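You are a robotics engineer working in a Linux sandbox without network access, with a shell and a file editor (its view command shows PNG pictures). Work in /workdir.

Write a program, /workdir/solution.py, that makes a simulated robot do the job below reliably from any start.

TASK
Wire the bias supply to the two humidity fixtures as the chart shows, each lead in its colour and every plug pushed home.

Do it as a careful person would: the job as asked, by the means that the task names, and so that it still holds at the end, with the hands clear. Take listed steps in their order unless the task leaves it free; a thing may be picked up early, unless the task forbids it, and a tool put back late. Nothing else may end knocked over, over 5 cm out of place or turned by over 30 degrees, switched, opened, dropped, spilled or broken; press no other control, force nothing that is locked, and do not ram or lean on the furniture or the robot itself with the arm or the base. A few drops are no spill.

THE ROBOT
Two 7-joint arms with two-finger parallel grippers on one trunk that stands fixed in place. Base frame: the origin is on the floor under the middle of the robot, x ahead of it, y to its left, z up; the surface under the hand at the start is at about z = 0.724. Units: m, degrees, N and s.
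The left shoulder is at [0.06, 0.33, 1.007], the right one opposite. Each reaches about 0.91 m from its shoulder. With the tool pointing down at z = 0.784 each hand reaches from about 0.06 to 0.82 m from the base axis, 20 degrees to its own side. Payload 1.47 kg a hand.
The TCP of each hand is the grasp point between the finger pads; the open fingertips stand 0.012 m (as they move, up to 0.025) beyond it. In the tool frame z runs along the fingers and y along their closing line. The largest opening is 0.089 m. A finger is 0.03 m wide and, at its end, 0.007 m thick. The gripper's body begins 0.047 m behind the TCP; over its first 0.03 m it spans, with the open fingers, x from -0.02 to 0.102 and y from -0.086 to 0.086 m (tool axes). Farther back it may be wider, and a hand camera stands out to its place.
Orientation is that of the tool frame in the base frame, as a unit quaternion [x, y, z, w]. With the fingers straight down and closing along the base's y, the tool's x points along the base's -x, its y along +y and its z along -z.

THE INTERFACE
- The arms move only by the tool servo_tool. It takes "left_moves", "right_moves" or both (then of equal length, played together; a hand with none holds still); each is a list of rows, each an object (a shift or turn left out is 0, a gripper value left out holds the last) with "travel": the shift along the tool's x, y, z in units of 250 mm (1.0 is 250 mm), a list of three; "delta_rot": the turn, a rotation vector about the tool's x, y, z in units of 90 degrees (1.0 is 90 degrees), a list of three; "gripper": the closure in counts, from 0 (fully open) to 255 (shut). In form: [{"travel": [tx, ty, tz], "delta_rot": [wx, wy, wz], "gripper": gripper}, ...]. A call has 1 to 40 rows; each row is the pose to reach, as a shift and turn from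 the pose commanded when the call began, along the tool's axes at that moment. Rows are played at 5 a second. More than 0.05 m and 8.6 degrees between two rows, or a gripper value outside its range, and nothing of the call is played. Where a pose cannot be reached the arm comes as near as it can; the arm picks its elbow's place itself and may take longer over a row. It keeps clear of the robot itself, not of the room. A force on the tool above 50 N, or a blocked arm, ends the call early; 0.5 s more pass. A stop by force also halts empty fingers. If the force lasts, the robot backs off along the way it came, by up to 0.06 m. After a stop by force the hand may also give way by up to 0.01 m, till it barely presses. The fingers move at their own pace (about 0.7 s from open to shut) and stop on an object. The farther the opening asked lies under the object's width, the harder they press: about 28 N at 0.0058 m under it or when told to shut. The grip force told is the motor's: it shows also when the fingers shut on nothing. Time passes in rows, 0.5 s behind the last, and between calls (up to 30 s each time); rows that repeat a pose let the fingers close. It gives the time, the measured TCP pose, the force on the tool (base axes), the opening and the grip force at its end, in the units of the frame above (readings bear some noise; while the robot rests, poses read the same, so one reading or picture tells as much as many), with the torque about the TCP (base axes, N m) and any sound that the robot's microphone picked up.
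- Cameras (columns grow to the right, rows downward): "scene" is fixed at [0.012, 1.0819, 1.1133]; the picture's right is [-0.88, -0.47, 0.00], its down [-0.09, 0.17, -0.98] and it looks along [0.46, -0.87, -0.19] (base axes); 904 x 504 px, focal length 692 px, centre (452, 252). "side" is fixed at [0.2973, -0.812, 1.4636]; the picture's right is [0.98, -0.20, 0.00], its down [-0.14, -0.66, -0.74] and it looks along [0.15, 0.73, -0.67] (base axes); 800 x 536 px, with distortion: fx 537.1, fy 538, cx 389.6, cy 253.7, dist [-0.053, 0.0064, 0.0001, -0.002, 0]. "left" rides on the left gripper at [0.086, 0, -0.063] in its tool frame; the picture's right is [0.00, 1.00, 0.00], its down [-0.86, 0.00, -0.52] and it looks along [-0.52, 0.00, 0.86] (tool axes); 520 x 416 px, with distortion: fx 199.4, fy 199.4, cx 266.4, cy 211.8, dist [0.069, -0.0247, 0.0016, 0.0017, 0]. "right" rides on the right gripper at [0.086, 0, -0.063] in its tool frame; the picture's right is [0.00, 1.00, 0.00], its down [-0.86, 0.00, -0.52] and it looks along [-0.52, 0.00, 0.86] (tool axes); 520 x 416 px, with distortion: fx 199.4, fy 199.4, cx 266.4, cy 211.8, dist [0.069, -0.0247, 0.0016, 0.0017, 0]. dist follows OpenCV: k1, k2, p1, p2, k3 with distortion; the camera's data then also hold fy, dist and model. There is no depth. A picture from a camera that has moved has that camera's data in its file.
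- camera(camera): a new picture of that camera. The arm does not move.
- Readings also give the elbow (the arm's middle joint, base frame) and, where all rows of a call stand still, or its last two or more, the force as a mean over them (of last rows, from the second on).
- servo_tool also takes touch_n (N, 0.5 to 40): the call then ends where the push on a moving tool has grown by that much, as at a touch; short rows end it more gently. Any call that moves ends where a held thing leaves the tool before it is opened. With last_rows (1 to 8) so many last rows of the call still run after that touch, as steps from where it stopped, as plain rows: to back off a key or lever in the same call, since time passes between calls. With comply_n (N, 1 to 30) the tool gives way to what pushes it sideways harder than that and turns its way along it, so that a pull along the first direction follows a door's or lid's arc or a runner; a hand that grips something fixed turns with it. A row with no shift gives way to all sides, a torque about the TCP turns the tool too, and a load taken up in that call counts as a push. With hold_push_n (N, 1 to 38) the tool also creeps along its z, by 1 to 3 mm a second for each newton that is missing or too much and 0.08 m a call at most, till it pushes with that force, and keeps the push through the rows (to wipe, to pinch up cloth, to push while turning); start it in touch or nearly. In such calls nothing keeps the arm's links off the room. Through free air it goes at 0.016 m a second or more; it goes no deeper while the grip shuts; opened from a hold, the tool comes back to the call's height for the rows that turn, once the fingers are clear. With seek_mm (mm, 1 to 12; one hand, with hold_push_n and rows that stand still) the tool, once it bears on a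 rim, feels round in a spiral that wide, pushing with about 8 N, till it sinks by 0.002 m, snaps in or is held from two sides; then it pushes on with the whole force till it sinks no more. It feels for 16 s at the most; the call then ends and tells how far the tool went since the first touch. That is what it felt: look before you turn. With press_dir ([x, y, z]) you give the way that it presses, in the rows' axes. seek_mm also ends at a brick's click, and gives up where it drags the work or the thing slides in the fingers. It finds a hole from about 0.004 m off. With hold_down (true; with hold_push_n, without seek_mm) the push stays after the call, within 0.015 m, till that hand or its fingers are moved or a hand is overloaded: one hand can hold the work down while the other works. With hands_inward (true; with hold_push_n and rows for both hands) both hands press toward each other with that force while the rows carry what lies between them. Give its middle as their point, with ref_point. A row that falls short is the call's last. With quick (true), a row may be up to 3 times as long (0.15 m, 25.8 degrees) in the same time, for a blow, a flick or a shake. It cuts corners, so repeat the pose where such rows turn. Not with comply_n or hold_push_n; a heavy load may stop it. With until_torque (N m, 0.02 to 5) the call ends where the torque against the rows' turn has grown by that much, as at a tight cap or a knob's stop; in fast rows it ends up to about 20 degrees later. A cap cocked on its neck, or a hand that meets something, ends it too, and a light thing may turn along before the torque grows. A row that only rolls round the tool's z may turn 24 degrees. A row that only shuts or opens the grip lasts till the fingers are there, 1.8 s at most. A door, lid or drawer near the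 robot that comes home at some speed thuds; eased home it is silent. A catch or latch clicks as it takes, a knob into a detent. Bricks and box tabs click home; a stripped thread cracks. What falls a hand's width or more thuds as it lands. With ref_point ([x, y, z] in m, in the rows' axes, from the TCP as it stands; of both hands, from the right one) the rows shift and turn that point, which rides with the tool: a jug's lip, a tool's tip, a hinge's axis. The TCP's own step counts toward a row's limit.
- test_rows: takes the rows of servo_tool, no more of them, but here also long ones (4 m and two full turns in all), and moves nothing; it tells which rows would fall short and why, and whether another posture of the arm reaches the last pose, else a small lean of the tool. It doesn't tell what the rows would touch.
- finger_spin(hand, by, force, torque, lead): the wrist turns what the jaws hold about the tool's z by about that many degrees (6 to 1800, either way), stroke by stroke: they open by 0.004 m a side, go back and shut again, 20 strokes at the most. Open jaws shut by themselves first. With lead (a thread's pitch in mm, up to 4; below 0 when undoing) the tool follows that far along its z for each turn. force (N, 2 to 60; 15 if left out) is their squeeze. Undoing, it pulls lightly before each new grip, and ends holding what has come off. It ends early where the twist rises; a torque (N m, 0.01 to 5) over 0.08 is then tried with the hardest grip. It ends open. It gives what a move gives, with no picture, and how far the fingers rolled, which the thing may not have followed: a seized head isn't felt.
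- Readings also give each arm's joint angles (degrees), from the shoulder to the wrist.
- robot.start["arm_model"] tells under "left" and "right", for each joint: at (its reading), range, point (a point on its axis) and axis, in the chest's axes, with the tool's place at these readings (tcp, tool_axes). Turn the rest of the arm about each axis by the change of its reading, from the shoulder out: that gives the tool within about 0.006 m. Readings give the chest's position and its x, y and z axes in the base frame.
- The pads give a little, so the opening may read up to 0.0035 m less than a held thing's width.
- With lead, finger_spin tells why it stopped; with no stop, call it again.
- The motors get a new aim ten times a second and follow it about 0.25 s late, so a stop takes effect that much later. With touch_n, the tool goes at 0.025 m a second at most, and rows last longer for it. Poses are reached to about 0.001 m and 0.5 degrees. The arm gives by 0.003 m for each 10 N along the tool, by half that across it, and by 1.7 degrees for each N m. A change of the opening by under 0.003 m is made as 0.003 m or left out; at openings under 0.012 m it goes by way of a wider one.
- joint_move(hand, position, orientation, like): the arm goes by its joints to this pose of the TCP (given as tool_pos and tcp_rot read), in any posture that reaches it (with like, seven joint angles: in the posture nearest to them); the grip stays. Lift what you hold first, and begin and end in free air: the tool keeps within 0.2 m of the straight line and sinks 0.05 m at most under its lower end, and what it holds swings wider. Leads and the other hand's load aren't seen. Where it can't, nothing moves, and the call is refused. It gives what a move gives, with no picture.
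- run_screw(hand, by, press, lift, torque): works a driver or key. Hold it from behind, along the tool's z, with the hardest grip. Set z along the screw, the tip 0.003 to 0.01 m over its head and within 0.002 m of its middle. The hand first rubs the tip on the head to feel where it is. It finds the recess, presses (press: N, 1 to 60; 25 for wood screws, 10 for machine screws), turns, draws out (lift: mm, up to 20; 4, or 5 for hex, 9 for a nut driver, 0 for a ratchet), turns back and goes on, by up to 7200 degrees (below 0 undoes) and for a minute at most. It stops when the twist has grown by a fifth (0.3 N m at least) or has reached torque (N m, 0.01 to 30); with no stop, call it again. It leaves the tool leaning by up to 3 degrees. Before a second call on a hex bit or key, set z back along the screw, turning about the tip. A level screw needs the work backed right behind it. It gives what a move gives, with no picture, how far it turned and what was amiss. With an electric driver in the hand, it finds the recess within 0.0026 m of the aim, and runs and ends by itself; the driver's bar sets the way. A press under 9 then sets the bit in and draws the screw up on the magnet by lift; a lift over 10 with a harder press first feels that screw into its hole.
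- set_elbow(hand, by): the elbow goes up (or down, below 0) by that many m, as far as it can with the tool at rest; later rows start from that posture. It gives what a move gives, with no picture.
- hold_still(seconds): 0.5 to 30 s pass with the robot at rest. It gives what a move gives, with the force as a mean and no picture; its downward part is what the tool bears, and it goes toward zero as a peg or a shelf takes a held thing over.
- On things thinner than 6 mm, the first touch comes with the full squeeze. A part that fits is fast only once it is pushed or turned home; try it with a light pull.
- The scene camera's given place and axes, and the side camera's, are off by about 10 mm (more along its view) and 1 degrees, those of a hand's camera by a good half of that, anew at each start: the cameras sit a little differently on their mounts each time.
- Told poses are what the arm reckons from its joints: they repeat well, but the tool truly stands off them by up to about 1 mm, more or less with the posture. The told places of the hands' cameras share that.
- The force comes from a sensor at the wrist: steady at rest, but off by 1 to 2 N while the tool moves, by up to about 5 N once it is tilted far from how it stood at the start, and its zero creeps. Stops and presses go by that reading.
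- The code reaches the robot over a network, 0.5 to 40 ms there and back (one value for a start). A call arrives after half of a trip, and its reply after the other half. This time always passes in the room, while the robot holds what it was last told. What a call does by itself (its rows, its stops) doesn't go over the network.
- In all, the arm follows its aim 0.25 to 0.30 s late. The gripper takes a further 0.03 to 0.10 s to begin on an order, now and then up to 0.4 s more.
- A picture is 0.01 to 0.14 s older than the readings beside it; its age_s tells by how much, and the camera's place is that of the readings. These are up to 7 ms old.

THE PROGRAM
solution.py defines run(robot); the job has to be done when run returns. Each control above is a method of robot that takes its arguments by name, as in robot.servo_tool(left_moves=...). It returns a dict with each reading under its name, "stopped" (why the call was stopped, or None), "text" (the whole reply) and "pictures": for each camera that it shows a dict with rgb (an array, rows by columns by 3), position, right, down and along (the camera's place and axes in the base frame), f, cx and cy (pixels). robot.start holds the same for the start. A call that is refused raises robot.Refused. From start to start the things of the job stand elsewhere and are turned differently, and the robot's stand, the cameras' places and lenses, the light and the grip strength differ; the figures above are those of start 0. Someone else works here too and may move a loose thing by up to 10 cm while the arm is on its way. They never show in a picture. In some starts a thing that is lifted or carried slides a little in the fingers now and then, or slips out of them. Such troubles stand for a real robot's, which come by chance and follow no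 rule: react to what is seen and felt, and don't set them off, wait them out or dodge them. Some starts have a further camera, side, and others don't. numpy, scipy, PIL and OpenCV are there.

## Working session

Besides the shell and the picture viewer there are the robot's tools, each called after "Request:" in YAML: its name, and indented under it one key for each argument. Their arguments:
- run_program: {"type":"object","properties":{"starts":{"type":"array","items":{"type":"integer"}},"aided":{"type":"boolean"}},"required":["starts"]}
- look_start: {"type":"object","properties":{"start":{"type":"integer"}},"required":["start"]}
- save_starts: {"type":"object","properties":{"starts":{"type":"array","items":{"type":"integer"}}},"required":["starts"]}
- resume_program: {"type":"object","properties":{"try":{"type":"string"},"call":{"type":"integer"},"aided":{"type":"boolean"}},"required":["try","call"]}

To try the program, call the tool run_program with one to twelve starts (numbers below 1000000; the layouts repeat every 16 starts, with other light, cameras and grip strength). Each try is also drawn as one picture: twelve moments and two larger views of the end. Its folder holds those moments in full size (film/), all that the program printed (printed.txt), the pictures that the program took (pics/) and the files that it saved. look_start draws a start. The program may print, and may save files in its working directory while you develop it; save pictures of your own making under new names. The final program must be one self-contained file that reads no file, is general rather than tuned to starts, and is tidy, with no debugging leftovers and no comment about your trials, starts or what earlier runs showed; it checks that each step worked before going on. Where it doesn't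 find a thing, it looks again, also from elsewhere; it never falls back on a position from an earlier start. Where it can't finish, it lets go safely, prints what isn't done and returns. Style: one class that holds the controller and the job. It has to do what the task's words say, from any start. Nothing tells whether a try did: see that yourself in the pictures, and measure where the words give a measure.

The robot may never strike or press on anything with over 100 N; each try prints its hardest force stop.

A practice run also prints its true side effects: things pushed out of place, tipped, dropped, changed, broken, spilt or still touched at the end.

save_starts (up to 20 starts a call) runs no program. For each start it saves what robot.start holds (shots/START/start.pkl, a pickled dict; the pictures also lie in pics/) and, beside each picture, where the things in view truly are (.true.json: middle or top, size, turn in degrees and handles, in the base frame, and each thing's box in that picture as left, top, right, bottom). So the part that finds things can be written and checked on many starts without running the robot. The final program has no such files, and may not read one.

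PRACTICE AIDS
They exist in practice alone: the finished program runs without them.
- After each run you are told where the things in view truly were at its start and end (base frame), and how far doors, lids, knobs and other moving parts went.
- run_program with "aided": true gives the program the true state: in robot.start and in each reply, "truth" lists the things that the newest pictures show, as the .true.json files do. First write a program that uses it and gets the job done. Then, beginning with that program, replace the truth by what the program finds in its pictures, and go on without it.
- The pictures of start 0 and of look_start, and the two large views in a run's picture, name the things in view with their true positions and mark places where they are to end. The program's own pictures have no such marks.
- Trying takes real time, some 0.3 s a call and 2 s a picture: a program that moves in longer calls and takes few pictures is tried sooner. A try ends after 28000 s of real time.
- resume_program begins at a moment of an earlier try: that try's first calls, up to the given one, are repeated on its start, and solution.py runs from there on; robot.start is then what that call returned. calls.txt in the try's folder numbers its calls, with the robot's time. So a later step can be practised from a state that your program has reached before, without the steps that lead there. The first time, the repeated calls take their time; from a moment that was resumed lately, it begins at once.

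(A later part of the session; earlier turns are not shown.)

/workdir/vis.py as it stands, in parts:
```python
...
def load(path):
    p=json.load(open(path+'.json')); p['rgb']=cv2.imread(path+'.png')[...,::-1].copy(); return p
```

```bash
cd /workdir && cat src/e_handle.py src/f_free.py
```

```text
    # ------------------------------------------------------------------ taking a plug

    def crowding(self, top, clutter, xy, yaw, along=(-14, 14), across=20):
        """The mm² of clutter where the fingers would go down at a spot."""
        spots = 0.001 * grid(range(along[0], along[1] + 1), range(-across, across + 1))
        return self.sample(top, clutter, place(spots, xy, yaw)).sum()

    @staticmethod
    def hand_fits(xy, yaw):
        """Whether the lowered hand and its camera stay clear of the instruments."""
        corners = place(np.array([(0.02, 0.07), (0.02, -0.07), (-0.11, 0.04), (-0.11, -0.04)]), xy, yaw)
        return corners[:, 0].max() < -0.003 or np.abs(corners[:, 1]).min() > 0.35

    def lower_on(self, hand, xy, yaw, height):
        """Lowers the fingertips to a height over the bench, or to what they touch first."""
        goal = pose_at(xy, FINGERTIP + height, yaw)
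        if not self.travel(hand, pose_at(xy, FINGERTIP + 0.055, yaw), OPEN_GAP):
            return False
        if not self.move(hand, goal, touch_n=4):
            self.move(hand, self.arms[hand].aim + [0, 0, 0.0005, 0, 0, 0])
        return self.measured(hand)[2] < FINGERTIP + 0.0065

    def grip(self, hand, gap):
        aim = self.arms[hand].aim.copy()
        self.move(hand, aim, aim, gap=gap, loaded=True)
        return self.gap(hand)

    def holds_plug(self, hand):
        return 0.0095 < self.gap(hand) < 0.016

    def pick(self, hand, plug, crowded):
        """Grips a plug on the bench, above any cords beside it; gives the hand's pose, or None."""
        xy = plug.xy - HOLD * heading(plug.yaw)
        yaw = self.within_reach(hand, pose_at(xy, 0, plug.yaw))[3]
        if not self.lower_on(hand, xy, yaw, 0.004 if crowded else 0.0015):
            return None
        self.grip(hand, 0.0)
        if not self.holds_plug(hand) or crowded and self.gap(hand) > 0.0138:
            self.grip(hand, OPEN_GAP)
            return None
        return pose_at(xy, self.measured(hand)[2], yaw)

    def arch(self, hand, plug, start, goal):
        """The way of a held plug to above a goal, high enough to lift its cord off the bench."""
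        mate = plug.mate
        poses = np.linspace(start, goal, 5)
        apart = np.linalg.norm(poses[:, :2] - mate.xy + PIN_TIP * heading(mate.yaw), axis=1)
        rise = np.sqrt(np.maximum(TETHER ** 2 - apart ** 2, 0))
        poses[:, 2] = np.maximum(CARRY_Z, rise + 0.06 * mate.home)
        return [self.within_reach(hand, pose) for pose in poses]

    def others(self, plug):
        """The loose plugs of the other leads."""
        return [other for other in self.plugs
                if not other.home and other is not plug and other is not plug.mate]

    def free_spot(self, plug, spread):
        """A place for a plug in front of the wiring, about `spread` to its own side of its mate."""
        wish = plug.mate.xy[1] + spread * np.sign(plug.mate.jack - plug.jack)
        spots = grid((-0.21,), np.arange(-0.36, 0.4, 0.01))
        cost = np.abs(spots[:, 1] - wish)
        for other in self.others(plug):
            cost += 0.03 * (cdist(spots, lane(other)).min(1) < 0.02)
            cost += 0.06 * (np.linalg.norm(spots - other.xy, axis=1) < 0.04)
        return spots[cost.argmin()]

    def put_down(self, hand, plug, pose=None):
        """Lays a held plug down at a pose or in the open, or notes where it left the fingers."""
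        arm = self.arms[hand]
        if self.gap(hand) > 0.002:
            if pose is None:
                pose = self.within_reach(hand, pose_at(self.free_spot(plug, 0.11), FINGERTIP))
            height = max(arm.aim[2], CARRY_Z) if arm.aim[0] > pose[0] + 0.05 else arm.aim[2]
            self.move(hand, pose_at(arm.aim, height, arm.aim[3]), pose_at(pose, height, pose[3]),
                      touch_n=8)
            self.move(hand, pose_at(pose, FINGERTIP + 0.005, pose[3]), touch_n=5)
        self.grip(hand, OPEN_GAP)
        plug.xy, plug.yaw = arm.aim[:2].copy(), wrap(arm.aim[3])

    # ------------------------------------------------------------------ plugging in

    def push(self, hand, mouth):
        """Pushes the held plug along x from the pose that has its tip at the jack's mouth.

        Gives "home", "missed" (the tip met the rim) or "stuck"; only a plug that is home stays.
        """
        arm, idle, depth = self.arms[hand], self.force(hand), -1.0
        ahead = np.array([1.0, 0, 0, 0, 0, 0])
        goal, outcome = mouth + 0.012 * ahead, "stuck"
        for _ in range(9):
            self.move(hand, goal, step=0.006, loaded=True)
            before, depth = depth, self.measured(hand)[0] - mouth[0]
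            force = self.force(hand) - idle
            if "snap" in str(self.reply.get("heard")):
                self.move(hand, mouth + depth * ahead, loaded=True)
                return "home"
            if depth < 0.003 and -force[0] > 14:
                outcome = "missed"
                break
            jammed = depth < before + 0.0006 and -force[0] > (22 if depth < 0.007 else 39)
            if jammed or depth > PIN_LENGTH + 0.008 or not self.holds_plug(hand):
                break
            goal = arm.aim + GIVE * np.clip(43 + force[0], 1, 12)
            goal[1:3] += 0.0004 * force[1:]
        self.move(hand, mouth + depth * ahead, mouth - 0.01 * ahead, step=0.01)
        return outcome

    def insert(self, hand, plug, level):
        """Pushes a plug home from above its jack; `level` is the TCP's height over its underside.

        A plug that misses is likely tilted in the fingers, so the next tries tilt the hand.
        """
        jack = np.r_[self.arms[hand].jacks[plug.jack, :2], JACK_Z]
        for dy, dz, tilt in INSERT_TRIES:
            tip = (PIN_TIP + HOLD, 0.001 * dy, PLUG_Z - level + 0.001 * dz)
            mouth = np.r_[jack - Rotation.from_euler("y", -tilt, degrees=True).apply(tip), 0, tilt, 0]
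            before = mouth - [0.01, 0, 0, 0, 0, 0]
            if self.arms[hand].aim[2] > CLEAR_Z and not self.move(
                    hand, before + [0, 0, 0.008, 0, 0, 0], **self.pace(plug)):
                return False
            if not self.holds_plug(hand) or not self.move(hand, before):
                return False
            outcome = self.push(hand, mouth)
            if outcome == "home":
                self.grip(hand, OPEN_GAP)
                plug.home, plug.xy, plug.yaw = True, jack[:2] - [PIN_TIP - PIN_LENGTH, 0], 0.0
            if outcome != "missed":
                break
        return plug.home

    @staticmethod
    def pace(plug):
        """Options for carrying a plug: a lead that may be caught is carried by feel."""
        return {"step": 0.025, "touch_n": 5} if plug.wary else {"step": 0.025}

    def connect(self, hand, plug, grasp, back_out):
        """Carries a gripped plug to its jack and pushes it home, or else lays it down again."""
        start = pose_at(grasp[:2] - back_out * heading(grasp[3]), grasp[2] + 0.008, grasp[3])
        way = self.arch(hand, plug, start, pose_at((-0.046, JACK_Y[plug.jack]), 0))
        if not self.move(hand, start, *way, **self.pace(plug)) and self.reply["stopped"]:
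            self.put_down(hand, plug, grasp)
        elif not self.insert(hand, plug, grasp[2]):
            self.put_down(hand, plug)

    # ------------------------------------------------------------------ freeing a plug

    def under_wiring(self, xy, margin=0.0):
        """Whether a spot lies within the bow of a wired lead, or less than `margin` before it."""
        return any(plug.home and plug.mate.home and in_bow(plug, xy + [margin, 0])
                   for plug in self.plugs[::2])

    def trapped(self, plug):
        """Whether a plug has to be drawn from under the wiring before its lead is begun."""
        return not plug.home and not plug.mate.home and self.under_wiring(plug.xy)

    def holds_on(self, top, clutter, plug, cord):
        """Places to take a cord, with their costs; a hold far back brings the mate along."""
        best = 0.125 if self.trapped(plug.mate) else 0.012
        for k in range(1, len(cord) - 2):
            xy, yaw = cord[k, :2], wrap(cord[k - 1:k + 3, 2].mean())
            if on_bench(xy - [0.035, 0.02]):
                cost = (0.4 * abs(k * CORD_STEP - best) + 0.3 * max(0.0, xy[0] + 0.17)
                        + 0.002 * self.crowding(top, clutter, xy, yaw)
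                        + 0.002 * self.crowding(top, clutter, xy, yaw, across=12)
                        + 0.06 * sum(np.linalg.norm(xy - spot) < 0.025 for spot in plug.holds))
                yield cost, xy, yaw

    def shifts_for(self, top, clutter, plug):
        """Ways to draw a plug into the open, with their costs."""
        for yaw, way in grid(range(-180, 180, 12), np.arange(0.03, 0.21, 0.015)):
            shift = way * heading(plug.yaw + yaw)
            xy = plug.xy + shift
            if -0.255 < xy[0] < -0.11 and -0.39 < xy[1] < 0.43:
                path = np.linspace(plug.xy, xy, 12)[3:]
                cost = (0.4 * way + 0.15 * self.under_wiring(xy, 0.025)
                        + 0.0003 * self.crowding(top, clutter, xy, plug.yaw, (-35, 25), 26)
                        + 0.0005 * self.crowding(top, clutter, xy, plug.yaw, (-30, 20), 13)
                        + 0.05 * sum(cdist(path, [other.xy]).min() < 0.02
                                     for other in self.others(plug))
                        + 0.05 * (not self.can_reach(plug, xy)))
                if self.trapped(plug.mate):
                    cost += 0.06 * self.under_wiring(plug.mate.xy + 0.85 * shift, 0.015)
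                yield cost, shift

    def plan_pull(self, top, clutter, plug, cord):
        """Chooses where to take a plug's cord, with which hand, and which way to draw it."""
        options, best = [], None
        for (cost, xy, yaw), (more, shift) in product(self.holds_on(top, clutter, plug, cord),
                                                      self.shifts_for(top, clutter, plug)):
            length = np.linalg.norm(xy - plug.xy)
            straight = (xy - plug.xy) @ shift / np.linalg.norm(shift)
            strain = np.linalg.norm(xy + shift - plug.mate.xy) + length - 0.03 - CORD_LENGTH
            if straight > -0.2 * length and xy[0] + shift[0] > -0.39:
                options.append((cost + more + 1.5 * (length - straight) + 2 * max(strain, 0),
                                xy, yaw, shift))
        for cost, xy, yaw, shift in sorted(options, key=lambda option: option[0])[:600]:
            for (hand, sense), flip in product(STANCES, (0, -180, 180)):
                arm = self.arms[hand]
                total = cost + 0.02 * arm.resting + 0.04 * (sense != arm.sense) + 0.05 * (flip != 0)
                poses = [pose_at(spot, 0, yaw + flip) for spot in (xy, xy + shift)]
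                if ((best is None or total < best.cost)
                        and all(self.hand_fits(pose[:2], pose[3])
                                and self.reach_margin(hand, sense, pose, 12) > 0 for pose in poses)):
                    best = SimpleNamespace(cost=total, hand=hand, sense=sense, hold=poses[0],
                                           shift=shift)
        return best

    def pull(self, plug, plan):
        """Draws a plug into the open by its cord, gently enough to leave the wiring in place."""
        hand, xy = plan.hand, plan.hold[:2]
        self.take_hand(hand, plan.sense)
        plug.holds.append(xy)
        yaw = self.within_reach(hand, plan.hold)[3]
        if not self.lower_on(hand, xy, yaw, -0.003):
            return
        on_boot = np.linalg.norm(xy - plug.xy) < 0.045
        if 0.001 < self.grip(hand, 0.0) < (0.013 if on_boot else 0.0058):
            end = self.within_reach(hand, pose_at(xy + plan.shift, FINGERTIP + 0.018, yaw))
            self.move(hand, self.arms[hand].aim + [0, 0, 0.008, 0, 0, 0])
            self.move(hand, pose_at(xy + 0.1 * plan.shift, end[2], yaw), end, touch_n=4)
            moved = self.arms[hand].aim[:2] - xy
            if self.trapped(plug.mate):
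                plug.mate.xy = plug.mate.xy + 0.7 * moved
            plug.xy = plug.xy + moved
        self.grip(hand, OPEN_GAP)

    def hoist(self, plug):
        """Unplugs a lead's wired end, lifts the lead clear and lays its loose end in the open."""
        hand, sense = self.choose_hand(plug)
        self.take_hand(hand, sense)
        level = FINGERTIP + 0.002
        jack = self.arms[hand].jacks[plug.jack, :2]
        seat = pose_at(jack - [PIN_TIP - PIN_LENGTH + HOLD, 0], level + JACK_Z - PLUG_Z)
        out = seat - [0.03, 0, 0, 0, 0, 0]
        if (self.travel(hand, seat + [0, 0, 0.03, 0, 0, 0], OPEN_GAP)
                and self.move(hand, seat, touch_n=4)):
            self.grip(hand, 0.0)
            if self.holds_plug(hand):
                self.move(hand, out, step=0.006)
                plug.home = "pop" not in str(self.reply.get("heard"))
        if plug.home:
            self.grip(hand, OPEN_GAP)
            return
        spot = self.free_spot(plug.mate, 0.18)
        summit = self.within_reach(hand, pose_at(spot + [0.07, 0], HOIST_Z))
        free = self.move(hand, pose_at(out[:2] - [0.04, 0], CARRY_Z), summit, touch_n=5)
        plug.wary = plug.mate.wary = not free
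        if free:
            plug.mate.xy = spot
        if self.holds_plug(hand):
            self.move(hand, pose_at((-0.13, jack[1]), 0.22 if free else CARRY_Z),
                      pose_at(out, CARRY_Z), **{**self.pace(plug), "step": 0.015})
        if not self.holds_plug(hand) or not self.insert(hand, plug, level):
            self.put_down(hand, plug)
```

```bash
cd /workdir && cat src/g_job.py src/dev_base.py src/dev_job.py; cat build.sh ed.py
```

```text
    # ------------------------------------------------------------------ the job

    def task_margin(self, stance, plug, xy):
        """How well a hand and elbow sense reach both a plug at a spot and that plug's jack."""
        grasp = pose_at(xy - HOLD * heading(plug.yaw), FINGERTIP, plug.yaw)
        home = pose_at((-0.02, JACK_Y[plug.jack]), FINGERTIP + JACK_Z)
        return min(self.reach_margin(*stance, grasp, 5), self.reach_margin(*stance, home))

    def can_reach(self, plug, xy):
        return any(self.task_margin(stance, plug, xy) > 0 for stance in STANCES)

    def choose_hand(self, plug):
        def merit(stance):
            hand, sense = stance
            arm, margin = self.arms[hand], self.task_margin(stance, plug, plug.xy)
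            return (100 * min(margin, 0) + 1.5 * min(margin, 8) + 6 * (sense == SIDE[hand])
                    + 4 * (sense == arm.sense) + 3 * (not arm.resting))

        return max(STANCES, key=merit)

    def find_again(self, plug):
        """Looks for a loose plug from the hand that is to take it; gives the top view."""
        y = plug.xy[1]
        search = [(0.0, y), (-0.22, y), (-0.1, y + 0.16), (-0.1, y - 0.16), (0.0, y + 0.06)]
        spot = plug.xy
        for _ in range(len(search) + 3):
            hand, sense = self.choose_hand(plug)
            self.take_hand(hand, sense)
            top = self.observe(hand, spot)
            if not plug.in_view and search:
                spot = search.pop(0)
            elif plug.in_view and (np.linalg.norm(plug.xy - spot) > 0.06
                                   or self.choose_hand(plug)[0] != hand):
                spot = plug.xy
            else:
                break
        return top

    def advance(self, top, plug):
        """Takes the next step with a loose plug: frees it, or takes it and plugs it in."""
        mate, blocked, pinned = plug.mate, True, False
        if plug.in_view:
            cord = self.trace_cord(top, plug)
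            clutter = self.clutter(top, plug, cord)
            hold = plug.xy - HOLD * heading(plug.yaw)
            blocked = not self.hand_fits(hold, plug.yaw)
            pinned = self.crowding(top, clutter, hold, plug.yaw, across=3) > 8
            between = self.crowding(top, clutter, hold, plug.yaw, across=12) > 8
            beside = self.crowding(top, clutter, hold, plug.yaw)
            hindered = (blocked or between or beside > 150 or plug.balked or self.trapped(plug)
                        or not self.can_reach(plug, plug.xy))
            plug.balked = False
            if hindered and len(plug.holds) < PULLS + plug.failures:
                plan = self.plan_pull(top, clutter, plug, cord)
                if plan:
                    self.pull(plug, plan)
                    return
        if mate.home and plug.hoists < 2 and (blocked or pinned or plug.failures > 2):
            plug.holds, plug.failures, plug.hoists = [], 0, plug.hoists + 1
            self.hoist(mate)
            return
        plug.failures += 1
        if blocked or pinned and not mate.home and plug.failures < 3:
            return
        hand, sense = self.choose_hand(plug)
        self.take_hand(hand, sense)
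        grasp = self.pick(hand, plug, beside > 8)
        if grasp is None:
            plug.balked = beside > 8 or plug.failures > 1
            return
        covered = self.crowding(top, clutter, plug.xy, plug.yaw, (0, 30), 9) > 8
        if between or covered or self.under_wiring(plug.xy, 0.02) or self.trapped(mate):
            plug.wary = mate.wary = True
        self.connect(hand, plug, grasp, 0.03 * covered)
        if plug.home:
            mate.holds, mate.failures = [], 0

    def next_end(self, lead):
        """The end of a lead to see to next; wired first, it shouldn't cover or drag the other."""
        def cost(end):
            x, y = end.mate.xy
            spread = (JACK_Y[end.jack] - y) * np.sign(end.mate.jack - end.jack)
            awkward = abs(spread - 0.08) if spread > 0.08 or x < -0.15 else 1 - spread
            urgent = self.trapped(end) and len(end.holds) < PULLS
            return end.failures, -1 - end.xy[0] if urgent else awkward

        return min((end for end in lead if not end.home), key=cost, default=None)

    def wire_lead(self, lead):
        for plug in lead:
            plug.holds, plug.failures, plug.hoists, plug.balked = [], 0, 0, False
        for _ in range(30):
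            plug = self.next_end(lead)
            if plug is None or plug.failures > 4:
                return
            top = self.find_again(plug)
            if self.next_end(lead) is not plug:
                plug = plug.mate
                top = self.find_again(plug)
            self.advance(top, plug)

    def hindrance(self, lead):
        """How much wiring a lead now would upset the others.

        Its bow would cover their plugs; and of two leads that overlap, the right one lies on top.
        """
        def side(plug):
            return plug.xy[1] + plug.mate.xy[1]

        lanes = np.vstack([lane(plug) for plug in lead])
        return sum(in_bow(lead[0], other.xy) * (0.6 if self.under_wiring(other.xy) else 1)
                   + 10 * (side(other) < side(lead[0]) and cdist(lanes, lane(other)).min() < 0.012)
                   for other in self.others(lead[0]))

    def inspect(self):
        """Looks along the panels and notes any plug that is no longer home."""
        for hand in sorted(SIDE, key=lambda name: self.arms[name].resting):
            self.take_hand(hand, SIDE[hand])
            for y in SIDE[hand] * np.array([0.072, 0.265]):
                self.travel(hand, self.within_reach(hand, pose_at((0.0, y), CARRY_Z)))
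                top = self.top_view(self.look(hand), JACK_Z)
                for plug in self.plugs:
                    if plug.home and abs(plug.xy[1] - y) < 0.07:
                        plug.home = self.seated(top, plug)

    def seated(self, top, plug):
        return self.filled(top, plug) > -1

    def let_go(self):
        """Lays down a plug that is still held."""
        for hand in SIDE:
            if self.holds_plug(hand):
                self.grip(hand, OPEN_GAP)

    def wire(self):
        """Does the job; gives a list of what is not done."""
        for hand in SIDE:
            self.rest(hand, SIDE[hand])
        for hand in SIDE:
            self.take_hand(hand, SIDE[hand])
            if not self.calibrate(hand):
                return ["the jacks were not found"]
        if not self.survey():
            return ["the plugs were not found"]
        for _ in range(2):
            leads = [(plug, plug.mate) for plug in self.plugs[::2]]
            while leads:
                self.wire_lead(leads.pop(np.argmin([self.hindrance(lead) for lead in leads])))
            self.inspect()
            if all(plug.home for plug in self.plugs):
                break
        return [f"the {plug.colour} plug for jack {JACKS[plug.jack]}"
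                for plug in self.plugs if not plug.home]

    def run(self):
        for item in self.wire():
            print(f"Not done: {item}.")
        for hand in SIDE:
            self.park(hand)

import pickle, time, os
LOG=open('log.txt','w')
np.set_printoptions(suppress=True,linewidth=200,precision=4)
def log(*a): print(*a,file=LOG,flush=True)
def mm(p): return '['+' '.join(f'{v:.1f}' for v in np.r_[np.array(p[:3])*1000,p[3:]])+']'
class Dev(BiasWiring):
    n=0; calls=0
    def move(s,hand,*poses,**kw):
        ok=super().move(hand,*poses,**kw); r=s.reply; s.calls+=1
        log(f"  #{s.calls} t{r['time']} {hand[0]} {mm(poses[-1])} err {mm(s.measured(hand)-poses[-1])} gap {s.gap(hand)*1000:.1f}/{r[hand+'_finger_force']:.0f} F {np.round(s.force(hand),1).tolist()} q {np.round(r[hand+'_joint angles']).astype(int).tolist()}",r.get('heard',''),(r['stopped'] or '')[:90],'OUT' if 'out of reach' in r['text'] else '')
        return ok
    def rest(s,hand,sense):
        o=super().rest(hand,sense); r=s.reply; s.calls+=1
        log(f"  #{s.calls} t{r['time']} rest {hand} {sense} q {np.round(r[hand+'_joint angles']).astype(int).tolist()}"); return o
    def shoot(s,hand):
        v=super().shoot(hand); a=s.arms[hand]; s.calls+=2
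        d=dict(vars(v)); d['rgb']=v.rgb.astype(np.uint8); d['cal']=(a.mount,a.origin,a.yaw); d['jacks']=a.jacks
        pickle.dump(d,open(f'v{s.n:03d}.pkl','wb')); log(f'  #{s.calls} view {s.n} {hand}'); s.n+=1
        return v
    def adjust(s,hand,views):
        pre=[len(v.pairs) for v in views]
        ok=super().adjust(hand,views); a=s.arms[hand]
        log('adjust',hand,ok,pre,[len(v.pairs) for v in views],'mount',mm(a.mount[:3]),'origin',mm(a.origin),round(a.yaw,2))
        return ok
    def nm(s,p): return f"{p.colour}->{JACKS[p.jack]} at {np.round(p.xy*1000).tolist()} {p.yaw:.0f}"
    def wire_lead(s,l):
        if l[0].home and l[1].home: return
        log('CONNECT',s.nm(l[0])); super().wire_lead(l); log('RESULT',JACKS[l[0].jack],l[0].home and l[1].home)
    def find_plugs(s,top):
        pl=super().find_plugs(top); log('  found',[(p.colour[-1],*np.round(p.xy*1000).astype(int).tolist(),int(p.yaw),round(float(p.score),2)) for p in pl]); return pl
    def find_again(s,p):
        t=super().find_again(p)
        if not p.in_view: log(f'LOST:{JACKS[p.jack]}:{s.n-1}')
        return t
    def clutter(s,top,plug,cord):
        c=super().clutter(top,plug,cord)
        im=np.clip(top.rgb*150,0,255).astype(np.uint8)[...,::-1].copy(); b=im.copy(); b[c>0]=(b[c>0]//2)+np.array([127,0,127],np.uint8)
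        C=lambda p:np.int32(np.round((p-top.corner)*1000))[:,::-1].copy()
        cv2.polylines(b,[C(cord[:,:2])],False,(0,255,0),1)
        cv2.polylines(b,[C(place(np.array([(-22,-20),(-22,20),(6,20),(6,0),(28,0),(6,0),(6,-20)])*.001,plug.xy,plug.yaw))],True,(0,255,0),1)
        cv2.imwrite(f'c{s.n-1:03d}.png',b[::-1,::-1][60:360,110:410])
        pickle.dump((s.plugs,s.arms),open(f's{s.n-1:03d}.pkl','wb'))
        log('SEEN',s.n-1,s.nm(plug),'crowd',round(float(s.crowding(top,c,plug.xy-HOLD*heading(plug.yaw),plug.yaw))),'cord',len(cord))
        return c
    def plan_pull(s,top,*a):
        t=time.time(); p=super().plan_pull(top,*a); log('PULL',p and (p.hand,p.sense,round(float(p.cost),2),mm(p.hold[:4]),mm(p.shift)),round(time.time()-t,1))
        if p:
            f=f'c{s.n-1:03d}.png'; b=cv2.imread(f); C=lambda q:(np.array([519-110,399-60])-np.int32(np.round((q-top.corner)*1000))[:,::-1]).astype(np.int32)
            cv2.polylines(b,[C(place(np.array([(-14,-18),(-14,18),(14,18),(14,-18)])*.001,p.hold[:2],p.hold[3])),C(np.array([p.hold[:2],p.hold[:2]+p.shift]))],True,(255,255,255),1); cv2.imwrite(f,b)
        return p
    def pick(s,hand,*a):
        r=super().pick(hand,*a); log('PICK',hand,s.arms[hand].sense,a[1],None if r is None else round(r[2],4)); return r
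    def push(s,hand,*a):
        r=super().push(hand,*a)
        if r!='home': s.shoot(hand)
        log('PUSH',r); return r
    def put_down(s,*a):
        log('PUTDOWN'); return super().put_down(*a)
    def hoist(s,*a):
        log('HOIST'); return super().hoist(*a)
    def seated(s,top,p):
        r=super().seated(top,p); log('INFO seated' if r else 'CHECK unseated',s.n-1,JACKS[p.jack],round(float(s.filled(top,p)),2)); return r
def run(robot):
    j=Dev(robot); t=time.time()
    try:
        j.run()
    except Exception:
        import traceback; log(traceback.format_exc()); print(traceback.format_exc()[-400:])
    log('END',sum(p.home for p in j.plugs),'real',time.time()-t,'sim',j.reply['time'])
cd /workdir; cat src/[a-z]_*.py src/dev_base.py src/dev_job.py > solution.py; python -m pyflakes solution.py 2>/dev/null; python -m py_compile solution.py
def sub(f,*pairs):
    f='/workdir/src/'+f+'.py'; s=open(f).read()
    for a,b in pairs:
        if isinstance(a,tuple):
            i=s.index(a[0]); j=s.index(a[1],i) if a[1] else len(s); s=s[:i]+b+s[j:]
        else:
            assert s.count(a)==1,(f,a,s.count(a)); s=s.replace(a,b)
    open(f,'w').write(s)
```

```bash
cd /workdir && cat mock.py kin.py sm.py lg.sh cv.py off.py; ls runs shots; ls runs/010_start32 | head -20
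```

```text
from off import *
import random,time
class M(BiasWiring):
    g=0.0888
    def move(s,hand,*poses,gap=None,step=0.04,loaded=False,**o):
        for p in poses: assert p.shape==(6,) and np.isfinite(p).all(),p
        s.arms[hand].aim=poses[-1].copy(); s.arms[hand].resting=False
        if gap is not None: s.g=gap if gap>0 else random.choice([0.012]*6+[0.003,0.003,0])
        bad='touch_n' in o and random.random()<s.p
        s.reply=dict(stopped='x' if bad else None,heard=random.choice(['snap pop']*3+['']),text=''); return not bad
    def measured(s,h): return s.arms[h].aim.copy()
    def force(s,h): return np.random.randn(3)*20
    def gap(s,h): return s.g
    def rest(s,h,sense): a=s.arms[h]; a.sense=sense; a.resting=True; a.aim=s.to_bench(h,s.rest_pose(h,sense))
    def calibrate(s,h):
        v=V(s.src,14); s.arms[h].jacks=v.jacks; s.set_frame(h,v.cal[1],v.cal[2]); return True
    def look(s,h):
        a=s.arms[h].aim; return min(s.views,key=lambda v:np.linalg.norm(v.tool[:2]-a[:2]))
    def top_view(s,v,*a):
        if not hasattr(v,'t'): v.t=super().top_view(v); v.t.found=super().find_plugs(v.t)
        return v.t
    def find_plugs(s,t): return [SimpleNamespace(**vars(p)) for p in t.found]
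    def wire_lead(s,l):
        if not l[0].home: 
            for p in l: p.holds=[];p.failures=0
            print(l[0].colour[:3]+'>'+JACKS[s.next_end(l).jack]+'*'*sum(s.trapped(p) for p in l),end=' ')
        if s.p: super().wire_lead(l)
        else:
            for p in l: p.home=True; p.xy=np.array([-0.012,JACK_Y[p.jack]])
for n in sys.argv[2:]:
    m=M(Fake()); m.p=float(sys.argv[1]); m.src=n.replace('_','_start'); L=open(f'runs/{m.src}/log.txt').read().split('CONNECT')[0]
    m.views=[V(m.src,i) for i in range(14,L.count(' view '))]
    t=time.time(); m.run(); print(n,round(time.time()-t))
import numpy as np,pickle
from scipy.spatial.transform import Rotation as Rot
from scipy.optimize import least_squares
M=pickle.load(open('/workdir/shots/0/start.pkl','rb'))['arm_model']['left']
DOWN=Rot.from_quat([0,1,0,0])
def fk(q):
    R=np.eye(3);t=np.zeros(3);pts=[]
    for a,p,d in zip(M['axis'],M['point'],np.radians(np.array(q)-M['at'])):
        pts.append(R@p+t); r=Rot.from_rotvec(np.array(a)*d).as_matrix(); t=t+R@(p-r@p); R=R@r
    return R@M['tcp']+t+[0,0,1.007],R@np.array(M['tool_axes']).T,np.array(pts)+[0,0,1.007]
def swivel(P):
    a=P[5]-P[0];a/=np.linalg.norm(a); l=np.cross([0,0,1],a);l/=np.linalg.norm(l);u=np.cross(a,l);e=P[3]-P[0]
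    return np.degrees(np.arctan2(e@l,e@u))
def ik(p,o,psi):
    R=Rot.from_euler('ZYX',[o[0],-o[1],o[2]],degrees=True)*DOWN
    def f(q):
        x,r,P=fk(q); return np.r_[(x-p)*300,(R.inv()*Rot.from_matrix(r)).as_rotvec(degrees=True),swivel(P)-psi]
    r=least_squares(f,[-50,40,65,125,-45,55,-130]); return r.x,r.cost
if __name__=='__main__':
    np.set_printoptions(suppress=True,linewidth=200)
    for psi in (30,45): print('home',psi,ik([0.38,0.38,0.98],(15,0,0),psi)[0].round(),fk(ik([0.38,0.38,0.98],(15,0,0),psi)[0])[2][3].round(2))
    for r in (0.25,0.3,0.4,0.5,0.6,0.7,0.74,0.76):
        print(r,[(ik([0.06+r,0.33,0.745],(0,0,0),psi)[0].round().astype(int).tolist(),round(ik([0.06+r,0.33,0.745],(0,0,0),psi)[1])) for psi in (35,65)])
    for q in ([-45,40,61,119,-48,50,-128],[-71,30,95,128,-35,60,-136],[-11,52,55,90,-44,66,-118]): print(swivel(fk(q)[2]))
import os,sys,re,glob
for a in sys.argv[1:]:
  for d in sorted(glob.glob('runs/'+(a.replace('_','_start') if '_' in a else a+'_*'))):
    print('==',d[5:]); out=[];cur='';pulls=0;plain=0;grip=0;outs=0
    for l in open(d+'/log.txt'):
        w=l.split()
        m=re.search(r'gap 1[12]\.\d/(\d+)',l)
        if m: grip=int(m[1])
        if 'OUT' in l: outs+=1
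        if l.startswith('CONNECT'): cur=w[1][0:3]+w[1][w[1].index('>'):]+' '; odd=False; n=0
        elif l.startswith('SEEN'):
            m=re.search(r'>(\w+) at \[(.*)\.0, (.*)\.0\] (\S+) crowd (\d+) cord (\d+)',l); cur+=f"S{w[1]}:{m[1]}({m[2]},{m[3]},{m[4]})c{m[5]} "
        elif l.startswith('PULL'):
            cur+='nopull ' if 'None' in l else 'pull '; pulls+='None' not in l; n+=1; odd|='None' in l or n>2
        elif l.startswith('PICK'):
            if 'None' in l: cur+='PICKFAIL '; odd=True
        elif l.startswith('PUSH'):
            cur+=w[1]+' '; odd|=w[1]!='home'
        elif l.startswith('RESULT'):
            if odd or w[2]!='True' or os.environ.get('ALL'): print(cur+w[2])
        elif l.startswith('  #'):
            m=re.search(r'q \[[^]]*\] (.*)',l)
            if m:
                t=m[1].replace('snap','').replace('OUT','').strip()
                if t and 'changed by as much' not in t: cur+=f'<{w[0]} {t[:110]}> '; odd=True
        elif not l.startswith(('  found','adjust','INFO')):
            if l.startswith('END'): print(l.strip()[:20],w[-1],'pulls',pulls,'grip',grip,'outs',outs)
            elif l.startswith(('CHECK','Trace','  File','    ')) or 'Error' in l: print(l.rstrip())
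            else: cur+=l.strip()+' '; odd=True
# lg.sh run_start pattern lines
grep -A$3 -m1 "$2" /workdir/runs/$(echo $1 | sed 's/_/_start/')/log.txt | sed -e 's/ q \[[^]]*\]//' -e 's/\.0\b//g' -e 's/err \[\([^ ]* [^ ]* [^ ]*\) [^]]*\]/e[\1]/' -e 's/stopped in row.*hand): the //' -e 's/ t[0-9.]* / /' | cut -c1-${4:-170}
from off import *
# usage: cv.py cols run:idx,idx ...   (c = clutter png, v = raw view, t = top view with detections)
ims=[]
for a in sys.argv[2:]:
    run,ids=a.split(':'); run=run.replace('_','_start')
    for k in ids.split(','):
        kind,i=k[0],int(k[1:])
        if i<0: i+=len(glob.glob(f'runs/{run}/v*.pkl'))
        if kind=='c': im=cv2.imread(f'runs/{run}/c{i:03d}.png')
        elif kind=='d': im=cv2.imread(f'runs/{run}/c{i:03d}.png')[:,180:].copy()
        elif kind=='v': im=np.ascontiguousarray(bgr(V(run,i).rgb)[::-1,::-1])
        elif kind=='z':
            v=V(run,i); x,y=W.project(v,v.tool[:3]+attitude(v.tool).apply([-0.005,0,0.02])).astype(int); im=np.ascontiguousarray(Z(bgr(255*(v.rgb/255)**0.7),x-50,y-60,100,120,3)[::-1,::-1])
        else:
            t=W.top_view(V(run,i)); im=draw(t,W.find_plugs(t),paint(t) if kind=='p' else None)[0]
        cv2.putText(im,f'{run[9:]}:{i}',(2,12),0,0.45,(255,255,255),1); ims.append(im)
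cv2.imwrite('my/r.png',mosaic(ims,int(sys.argv[1])))
import pickle,glob,json,sys,os
parts=sorted(glob.glob('/workdir/src/[a-z]_*.py'))
exec(''.join(open(p).read() for p in parts))
from mosaic import mosaic
np.set_printoptions(suppress=True,linewidth=200,precision=4)
class Fake:
    start=pickle.load(open('/workdir/shots/0/start.pkl','rb'))
    class Refused(Exception): pass
W=BiasWiring(Fake())
def V(run,i):
    d=pickle.load(open(f'/workdir/runs/{run}/v{i:03d}.pkl','rb')); v=SimpleNamespace(**d); v.rgb=v.rgb.astype(np.float32)
    return W.locate(v,*v.cal)
def bgr(a): return np.ascontiguousarray(np.clip(a,0,255).astype(np.uint8)[...,::-1])
def Z(im,x0,y0,w,h,s): return cv2.resize(im[y0:y0+h,x0:x0+w],None,fx=s,fy=s,interpolation=cv2.INTER_CUBIC)
def truth(n,v=None):
    P={}
    for f in glob.glob(f'/workdir/shots/{n}/pics/*.true.json'):
        for t in json.load(open(f))['things']:
            if 'banana' in t['name']: P[tuple(t['centre'])]=(t['name'].split()[0],np.array(t['centre']),t.get('yaw',0)+90)
    out=[]
    for c,p,y in P.values():
        if v is not None:
            m,o,yaw=v.cal; p=Rotation.from_euler('z',-yaw,degrees=True).apply(p-o); y=(y-yaw+90)%180-90
        out.append((c,p,y))
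    return out
PAL=dict(red=(0,0,255),yellow=(0,220,255),blue=(255,80,0),black=(0,0,0))
def paint(t):
    o=np.full(t.seen.shape+(3,),255.0)*np.where(t.seen,1,0.8)[...,None]
    for c in COLOURS:
        a=t.cover[c][...,None]; o=o*(1-a)+a*np.array(PAL[c])
    return o.astype(np.uint8)
def draw(t,plugs,im=None,s=1):
    im=bgr(t.rgb*150) if im is None else im
    im=cv2.resize(im[::-1,::-1],None,fx=s,fy=s); H,Wd=t.seen.shape
    def P(xy): c=(xy-t.corner)*1000; return (int(round((Wd-0.5-c[1])*s)),int(round((H-0.5-c[0])*s)))
    for p in plugs:
        cv2.line(im,P(p.xy-0.028*heading(p.yaw)),P(p.xy+0.028*heading(p.yaw)),(0,255,0),1); cv2.circle(im,P(p.xy+0.028*heading(p.yaw)),3,(0,255,0),1)
        cv2.putText(im,f'{p.colour[-1]}{p.score:.2f}',P(p.xy-[0,0.008]),0,0.4,(255,255,255),1)
    return im,P
runs:
002_start0
003_start0
003_start11
003_start8
004_start0
005_start0
006_start11
006_start13
006_start15
006_start3
006_start4
006_start6
006_start7
006_start9
007_start0
007_start11
007_start4
007_start7
008_start16
008_start17
008_start18
008_start19
008_start21
008_start23
008_start24
008_start25
009_start16
010_start20
010_start22
010_start26
010_start27
010_start28
010_start29
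010_start30
010_start31
010_start32
010_start39
010_start40
010_start41

shots:
0
1
10
11
12
13
14
15
2
3
4
5
6
7
8
9
c024.png
c025.png
c026.png
c027.png
c028.png
c029.png
c031.png
c032.png
c033.png
c034.png
c035.png
c036.png
c037.png
c038.png
c039.png
c040.png
c041.png
c042.png
c043.png
c044.png
```

```bash
cd /workdir && python sm.py 010; grep -h "^adjust left" runs/0*/log.txt | head -0; for d in runs/0*; do echo $d $(grep -m1 "^adjust left" $d/log.txt 2>/dev/null | sed 's/.*origin//'); done
```

```text
== 010_start20
bla>A2 LOST:2:29 S30:A2(-130,187,14)c0 home LOST:2:38 HOIST <#165 pop> home S40:2(-164,145,-60)c0 home True
red>A1 S44:A1(-139,406,-26)c0 home S45:1(-180,309,-90)c0 pull S46:1(-187,334,-100)c0 pull S47:1(-188,352,-112)c0 pull S48:1(-183,376,-120)c0 PUTDOWN S49:1(-194,209,-56)c24 home True
yel>3 S55:B1(-151,-267,20)c190 pull S57:3(-171,-217,22)c179 pull S58:B1(-193,-316,-4)c1 home S59:3(-221,-198,100)c0 pull S60:3(-191,-311,112)c0 pull S61:3(-227,-331,148)c0 pull S62:3(-205,-350,154)c0 home True
blu>4 S63:B2(-79,-214,28)c0 pull S64:B2(-220,-296,36)c0 home S65:4(-140,-210,28)c25 PUTDOWN S66:4(-142,-207,32)c1 PUTDOWN S67:4(-142,-205,34)c0 PUTDOWN S68:4(-142,-202,36)c0 pull S69:4(-143,-198,42)c16 pull S70:4(-239,-242,102)c0 pull S71:4(-221,-261,98)c0 pull S72:4(-208,-279,94)c0 pull S73:4(-208,-305,98)c0 pull S74:4(-209,-330,110)c0 HOIST <#600 pop> home S76:4(-182,-123,80)c0 home True
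END 16 real 2194.585 1204.4 pulls 17 grip 28 outs 1
== 010_start22
yel>A3 S25:5(-53,225,24)c0 pull S27:A3(-75,275,28)c67 pull S28:5(-153,199,18)c20 pull S29:A3(-217,230,18)c0 home S30:5(-216,167,6)c0 home True
END 16 real 1304.100 682.8 pulls 6 grip 28 outs 1
== 010_start26
END 16 real 1017.805 614.7 pulls 4 grip 27 outs 1
== 010_start27
yel>3 S42:B1(-95,-277,12)c35 pull S43:B1(-207,-311,12)c0 home S45:3(-130,-198,34)c126 pull S46:3(-144,-206,32)c55 pull S47:3(-144,-205,32)c55 pull S48:3(-226,-255,86)c0 home True
END 16 real 1388.666 800.5 pulls 10 grip 27 outs 0
== 010_start28
yel>3 S40:B1(-81,-267,-6)c102 pull S42:3(-155,-254,4)c52 pull S43:B1(-253,-274,12)c0 PICKFAIL S44:3(-284,-294,12)c93 nopull home S46:B1(-195,-112,-116)c0 home True
END 16 real 1333.084 742.3 pulls 8 grip 28 outs 0
== 010_start29
red>7 S26:7(-50,-26,-10)c0 pull S27:7(-50,-26,-10)c0 pull S28:7(-50,-26,-10)c0 pull S29:B3(-71,-79,-18)c0 pull S30:7(-98,-22,-10)c124 S31:B3(-188,-59,-10)c0 home LOST:7:39 HOIST <#238 pop> home S40:7(-180,-105,76)c65 home True
yel>A3 S46:A3(-62,264,10)c12 pull S47:5(-66,210,12)c95 pull <#345 stopped in row 5 (right hand): the force on the tool passed its limit at 77 N (the reading> S48:A3(-67,266,12)c36 pull S49:5(-163,220,-8)c238 pull S50:A3(-198,277,-6)c0 home S51:5(-211,202,-96)c39 home True
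bla>8 S55:8(-62,-355,8)c0 home S56:B4(-45,-407,-60)c0 pull S57:B4(-140,-368,-74)c0 pull S58:B4(-141,-334,-76)c0 pull S59:B4(-143,-303,-68)c0 home True
END 16 real 1621.578 925.1 pulls 14 grip 28 outs 0
== 010_start30
END 16 real 1258.165 665.9 pulls 7 grip 28 outs 0
== 010_start31
yel>A3 S25:5(-66,257,20)c0 pull S26:5(-127,226,36)c0 pull S27:5(-101,188,8)c0 pull S30:A3(-84,310,20)c0 home S31:5(-104,136,-14)c154 pull S32:5(-104,135,-14)c157 pull LOST:5:40 HOIST <#237 pop> home S42:5(-224,145,-62)c0 home True
red>A1 S44:1(-148,132,88)c1920 pull S45:1(-157,95,72)c117 pull S47:1(-175,85,46)c0 home LOST:A1:53 HOIST <#334 pop> home S55:A1(-247,253,94)c0 home True
bla>8 S63:B4(-184,-325,4)c5 missed stuck PUTDOWN S66:8(-200,-296,4)c28 pull S67:8(-227,-287,-4)c0 home S68:B4(-199,-363,-82)c0 home True
END 16 real 1805.993 965.4 pulls 13 grip 28 outs 0
== 010_start32
bla>A2 S24:2(-119,131,-22)c0 nopull home S25:A2(-84,185,-8)c0 home True
yel>A3 S29:5(-94,260,26)c30 pull S31:A3(-188,251,82)c0 home S32:5(-297,161,156)c0 pull S33:5(-266,190,136)c0 pull S34:5(-251,184,132)c0 pull S35:5(-243,178,130)c0 home True
blu>4 S38:B2(-124,-188,2)c0 home S39:4(-117,-121,58)c0 pull S40:4(-133,-147,56)c0 pull S41:4(-151,-171,54)c0 pull S42:4(-175,-192,60)c0 home True
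yel>3 S49:B1(-59,-289,12)c89 pull S51:B1(-196,-347,20)c0 home S52:3(-181,-262,58)c0 pull S53:3(-238,-259,110)c0 pull S54:3(-246,-264,118)c0 pull S55:3(-242,-294,122)c0 missed missed missed PUTDOWN S59:3(-194,-92,60)c0 pull S60:3(-209,-116,62)c0 missed home True
END 16 real 1763.850 1048.8 pulls 15 grip 28 outs 17
== 010_start39
yel>A3 S24:A3(-84,288,-32)c10 pull S26:A3(-124,332,-40)c0 missed home S28:5(-173,262,-68)c0 missed home True
END 16 real 1308.573 731.0 pulls 4 grip 28 outs 0
== 010_start40
red>A1 S22:1(27,403,-8)c0 pull S25:1(-73,352,-36)c0 pull S26:1(-106,366,-26)c0 home S28:A1(2,403,52)c0 pull S29:A1(-106,298,44)c0 missed home True
yel>3 S37:B1(-153,-262,12)c0 home S38:3(-152,-188,76)c0 pull S39:3(-166,-212,82)c0 pull S40:3(-182,-240,96)c0 pull S41:3(-199,-268,120)c0 missed home True
red>7 S43:7(-61,-19,2)c148 pull S45:B3(-112,-72,14)c10 pull S46:B3(-111,-71,14)c8 pull S47:7(-257,-102,-12)c0 missed home S49:B3(-201,-153,-52)c0 home True
END 16 real 1480.429 820.2 pulls 12 grip 28 outs 0
== 010_start41
yel>3 S22:B1(-188,-213,22)c81 nopull home S24:3(-190,-192,80)c205 pull S25:3(-240,-269,112)c0 pull S26:3(-243,-339,142)c18 pull S27:3(-193,-372,156)c56 missed home True
blu>4 LOST:B2:34 S35:4(-134,-119,46)c137 pull S36:4(-237,-220,66)c0 pull S37:4(-259,-248,72)c0 pull S38:4(-266,-279,88)c0 home S40:B2(-90,-182,-34)c102 pull S41:B2(-212,-122,-64)c0 home True
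blu>A4 S44:6(-125,18,-12)c0 pull S45:6(-144,27,-4)c0 home S46:A4(-108,81,8)c672 pull S47:A4(-162,40,22)c1206 pull S48:A4(-188,-1,20)c1440 pull S49:A4(-207,-27,20)c1592 PICKFAIL S50:A4(-203,-28,18)c1281 pull S51:A4(-220,-56,16)c1498 PICKFAIL S52:A4(-216,-54,14)c1508 pull S53:A4(-220,-63,8)c1663 PICKFAIL S54:A4(-217,-62,6)c1507 pull S55:A4(-217,-65,2)c1604 HOIST <#421 pop> home S57:A4(-178,75,32)c0 home True
END 16 real 2075.305 1103.4 pulls 17 grip 28 outs 3
runs/002_start0
runs/003_start0
runs/003_start11
runs/003_start8
runs/004_start0
runs/005_start0
runs/006_start11 [708.9 -58.6 711.5] 9.49
runs/006_start13 [659.6 -71.9 718.0] 13.52
runs/006_start15 [633.1 -219.2 725.6] -4.24
runs/006_start3 [576.3 -73.0 721.4] 5.39
runs/006_start4 [654.1 -69.5 718.5] 7.13
runs/006_start6 [602.8 -167.9 717.2] -12.68
runs/006_start7 [606.2 -151.5 713.8] -10.41
runs/006_start9 [586.0 -156.6 716.1] -9.37
runs/007_start0 [632.9 -80.0 724.0] 7.82
runs/007_start11 [708.7 -59.0 711.8] 9.52
runs/007_start4 [654.3 -69.3 718.7] 7.17
runs/007_start7 [606.0 -151.3 713.1] -10.38
runs/008_start16 [633.7 -79.5 728.8] 7.82
runs/008_start17 [617.6 -99.9 718.3] 3.0
runs/008_start18 [573.6 -64.7 710.3] 5.21
runs/008_start19 [575.9 -72.9 729.6] 5.31
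runs/008_start21 [677.2 -105.9 724.6] -10.18
runs/008_start23 [606.5 -152.0 725.7] -10.41
runs/008_start24 [606.2 -181.0 714.4] -11.69
runs/008_start25 [588.5 -155.9 726.2] -8.83
runs/009_start16
runs/010_start20 [654.6 -68.1 727.7] 7.1
runs/010_start22 [602.4 -167.8 726.9] -12.85
runs/010_start26 [570.7 -179.2 713.9] -9.27
runs/010_start27 [609.5 -74.9 726.3] 9.43
runs/010_start28 [639.9 -78.7 713.4] 8.39
runs/010_start29 [659.5 -72.2 724.2] 13.3
runs/010_start30 [584.2 -64.8 717.9] -2.9
runs/010_start31 [632.4 -219.0 716.1] -4.43
runs/010_start32 [732.9 -65.9 712.9] 7.84
runs/010_start39 [606.0 -152.4 725.2] -10.49
runs/010_start40 [605.2 -181.3 710.5] -11.74
runs/010_start41 [588.5 -156.5 714.7] -8.87
```

Request:
save_starts:
  starts: [101,117,133,149,165,109,125,141,157,173,100,116,132,148,164,108,124,140,156,172]

```text
shots/101: start.pkl, pics/000_scene.true.json, pics/000_right.true.json, pics/000_left.true.json, pics/000_side.true.json
shots/117: start.pkl, pics/000_scene.true.json, pics/000_right.true.json, pics/000_left.true.json, pics/000_side.true.json
shots/133: start.pkl, pics/000_scene.true.json, pics/000_right.true.json, pics/000_left.true.json, pics/000_side.true.json
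shots/149: start.pkl, pics/000_scene.true.json, pics/000_right.true.json, pics/000_left.true.json, pics/000_side.true.json
shots/165: start.pkl, pics/000_scene.true.json, pics/000_right.true.json, pics/000_left.true.json, pics/000_side.true.json
shots/109: start.pkl, pics/000_scene.true.json, pics/000_right.true.json, pics/000_left.true.json, pics/000_side.true.json
shots/125: start.pkl, pics/000_scene.true.json, pics/000_right.true.json, pics/000_left.true.json, pics/000_side.true.json
shots/141: start.pkl, pics/000_scene.true.json, pics/000_right.true.json, pics/000_left.true.json, pics/000_side.true.json
shots/157: start.pkl, pics/000_scene.true.json, pics/000_right.true.json, pics/000_left.true.json, pics/000_side.true.json
shots/173: start.pkl, pics/000_scene.true.json, pics/000_right.true.json, pics/000_left.true.json, pics/000_side.true.json
shots/100: start.pkl, pics/000_scene.true.json, pics/000_right.true.json, pics/000_left.true.json, pics/000_side.true.json
shots/116: start.pkl, pics/000_scene.true.json, pics/000_right.true.json, pics/000_left.true.json, pics/000_side.true.json
shots/132: start.pkl, pics/000_scene.true.json, pics/000_right.true.json, pics/000_left.true.json, pics/000_side.true.json
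shots/148: start.pkl, pics/000_scene.true.json, pics/000_right.true.json, pics/000_left.true.json, pics/000_side.true.json
shots/164: start.pkl, pics/000_scene.true.json, pics/000_right.true.json, pics/000_left.true.json, pics/000_side.true.json
shots/108: start.pkl, pics/000_scene.true.json, pics/000_right.true.json, pics/000_left.true.json, pics/000_side.true.json
shots/124: start.pkl, pics/000_scene.true.json, pics/000_right.true.json, pics/000_left.true.json, pics/000_side.true.json
shots/140: start.pkl, pics/000_scene.true.json, pics/000_right.true.json, pics/000_left.true.json, pics/000_side.true.json
shots/156: start.pkl, pics/000_scene.true.json, pics/000_right.true.json, pics/000_left.true.json, pics/000_side.true.json
shots/172: start.pkl, pics/000_scene.true.json, pics/000_right.true.json, pics/000_left.true.json, pics/000_side.true.json
```

```bash
cd /workdir && cat > stands.py <<'E'
import json,glob,os,pickle,numpy as np
rows=[]
for d in glob.glob('shots/*'):
    n=int(d.split('/')[1]); P={}
    for f in glob.glob(d+'/pics/*.true.json'):
        for t in json.load(open(f))['things']:
            if 'supply' in t['name']: P[t['name']]=t.get('centre') or t.get('top')
    s=pickle.load(open(d+'/start.pkl','rb'))
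    rows.append((n%16,n,[np.round(v,3).tolist() for v in P.values()][:1],np.round(s['left_tool_pos'],2).tolist()))
for r in sorted(rows): print(*r)
E
python stands.py
```

```text
0 0 [] [0.43, 0.16, 1.04]
1 1 [] [0.37, 0.14, 1.09]
2 2 [] [0.36, 0.16, 1.09]
3 3 [] [0.38, 0.09, 1.09]
4 4 [] [0.43, 0.17, 1.06]
4 100 [] [0.37, 0.14, 1.11]
4 116 [] [0.43, 0.16, 1.07]
4 132 [] [0.37, 0.14, 1.11]
4 148 [] [0.42, 0.19, 1.02]
4 164 [] [0.43, 0.17, 1.05]
5 5 [] [0.49, 0.1, 1.03]
5 101 [] [0.37, 0.13, 1.09]
5 117 [] [0.38, 0.08, 1.08]
5 133 [] [0.42, 0.18, 1.02]
5 149 [] [0.44, 0.14, 1.02]
5 165 [] [0.43, 0.16, 1.05]
6 6 [] [0.45, 0.13, 1.01]
7 7 [] [0.44, 0.14, 1.04]
8 8 [] [0.38, 0.1, 1.1]
9 9 [] [0.44, 0.14, 1.02]
10 10 [] [0.38, 0.08, 1.11]
11 11 [] [0.37, 0.12, 1.07]
12 12 [] [0.5, 0.11, 1.0]
12 108 [] [0.45, 0.12, 1.01]
12 124 [] [0.36, 0.15, 1.11]
12 140 [] [0.44, 0.15, 1.03]
12 156 [] [0.37, 0.13, 1.12]
12 172 [] [0.37, 0.14, 1.08]
13 13 [] [0.44, 0.14, 1.03]
13 109 [] [0.43, 0.16, 1.06]
13 125 [] [0.45, 0.1, 1.01]
13 141 [] [0.38, 0.1, 1.08]
13 157 [] [0.42, 0.18, 1.02]
13 173 [] [0.37, 0.12, 1.1]
14 14 [] [0.43, 0.18, 1.0]
15 15 [] [0.39, 0.03, 1.05]
```

```bash
cd /workdir && python - <<'E'
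import json,glob
P={}
for f in glob.glob('shots/101/pics/*.true.json'):
    for t in json.load(open(f))['things']: P[t['name']]=t
print(list(P)); print(list(P.values())[0])
E
```

```text
['red test lead', 'red banana plug', 'black test lead', 'black banana plug', 'yellow test lead', 'yellow banana plug', 'blue test lead', 'blue banana plug']
{'name': 'red test lead', 'centre': [0.461, 0.24, 0.728], 'corners': [[0.556, 0.239, 0.732], [0.4, 0.28, 0.728], [0.387, 0.243, 0.728], [0.539, 0.185, 0.732]], 'top_z': 0.732, 'box': [289, 144, 341, 217]}
```

```bash
cd /workdir && cat > stands.py <<'E'
import json,glob,os,pickle,numpy as np
rows={}
for d in glob.glob('shots/*'):
    n=int(d.split('/')[1]); P={}
    for f in glob.glob(d+'/pics/*.true.json'):
        for t in json.load(open(f))['things']:
            if 'lead' in t['name']: P[tuple(t['centre'])]=1
    s=pickle.load(open(d+'/start.pkl','rb'))
    rows.setdefault(n%16,[]).append((n,int(1000*np.mean([p[0] for p in P]))))
for k in sorted(rows): print(k,sorted(rows[k]))
E
python stands.py
```

```text
0 [(0, 415)]
1 [(1, 395)]
2 [(2, 341)]
3 [(3, 346)]
4 [(4, 414), (100, 414), (116, 414), (132, 414), (148, 414), (164, 414)]
5 [(5, 418), (101, 477), (117, 418), (133, 477), (149, 418), (165, 477)]
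6 [(6, 407)]
7 [(7, 406)]
8 [(8, 410)]
9 [(9, 381)]
10 [(10, 365)]
11 [(11, 477)]
12 [(12, 431), (108, 431), (124, 431), (140, 431), (156, 431), (172, 431)]
13 [(13, 439), (109, 439), (125, 499), (141, 439), (157, 439), (173, 499)]
14 [(14, 386)]
15 [(15, 412)]
```

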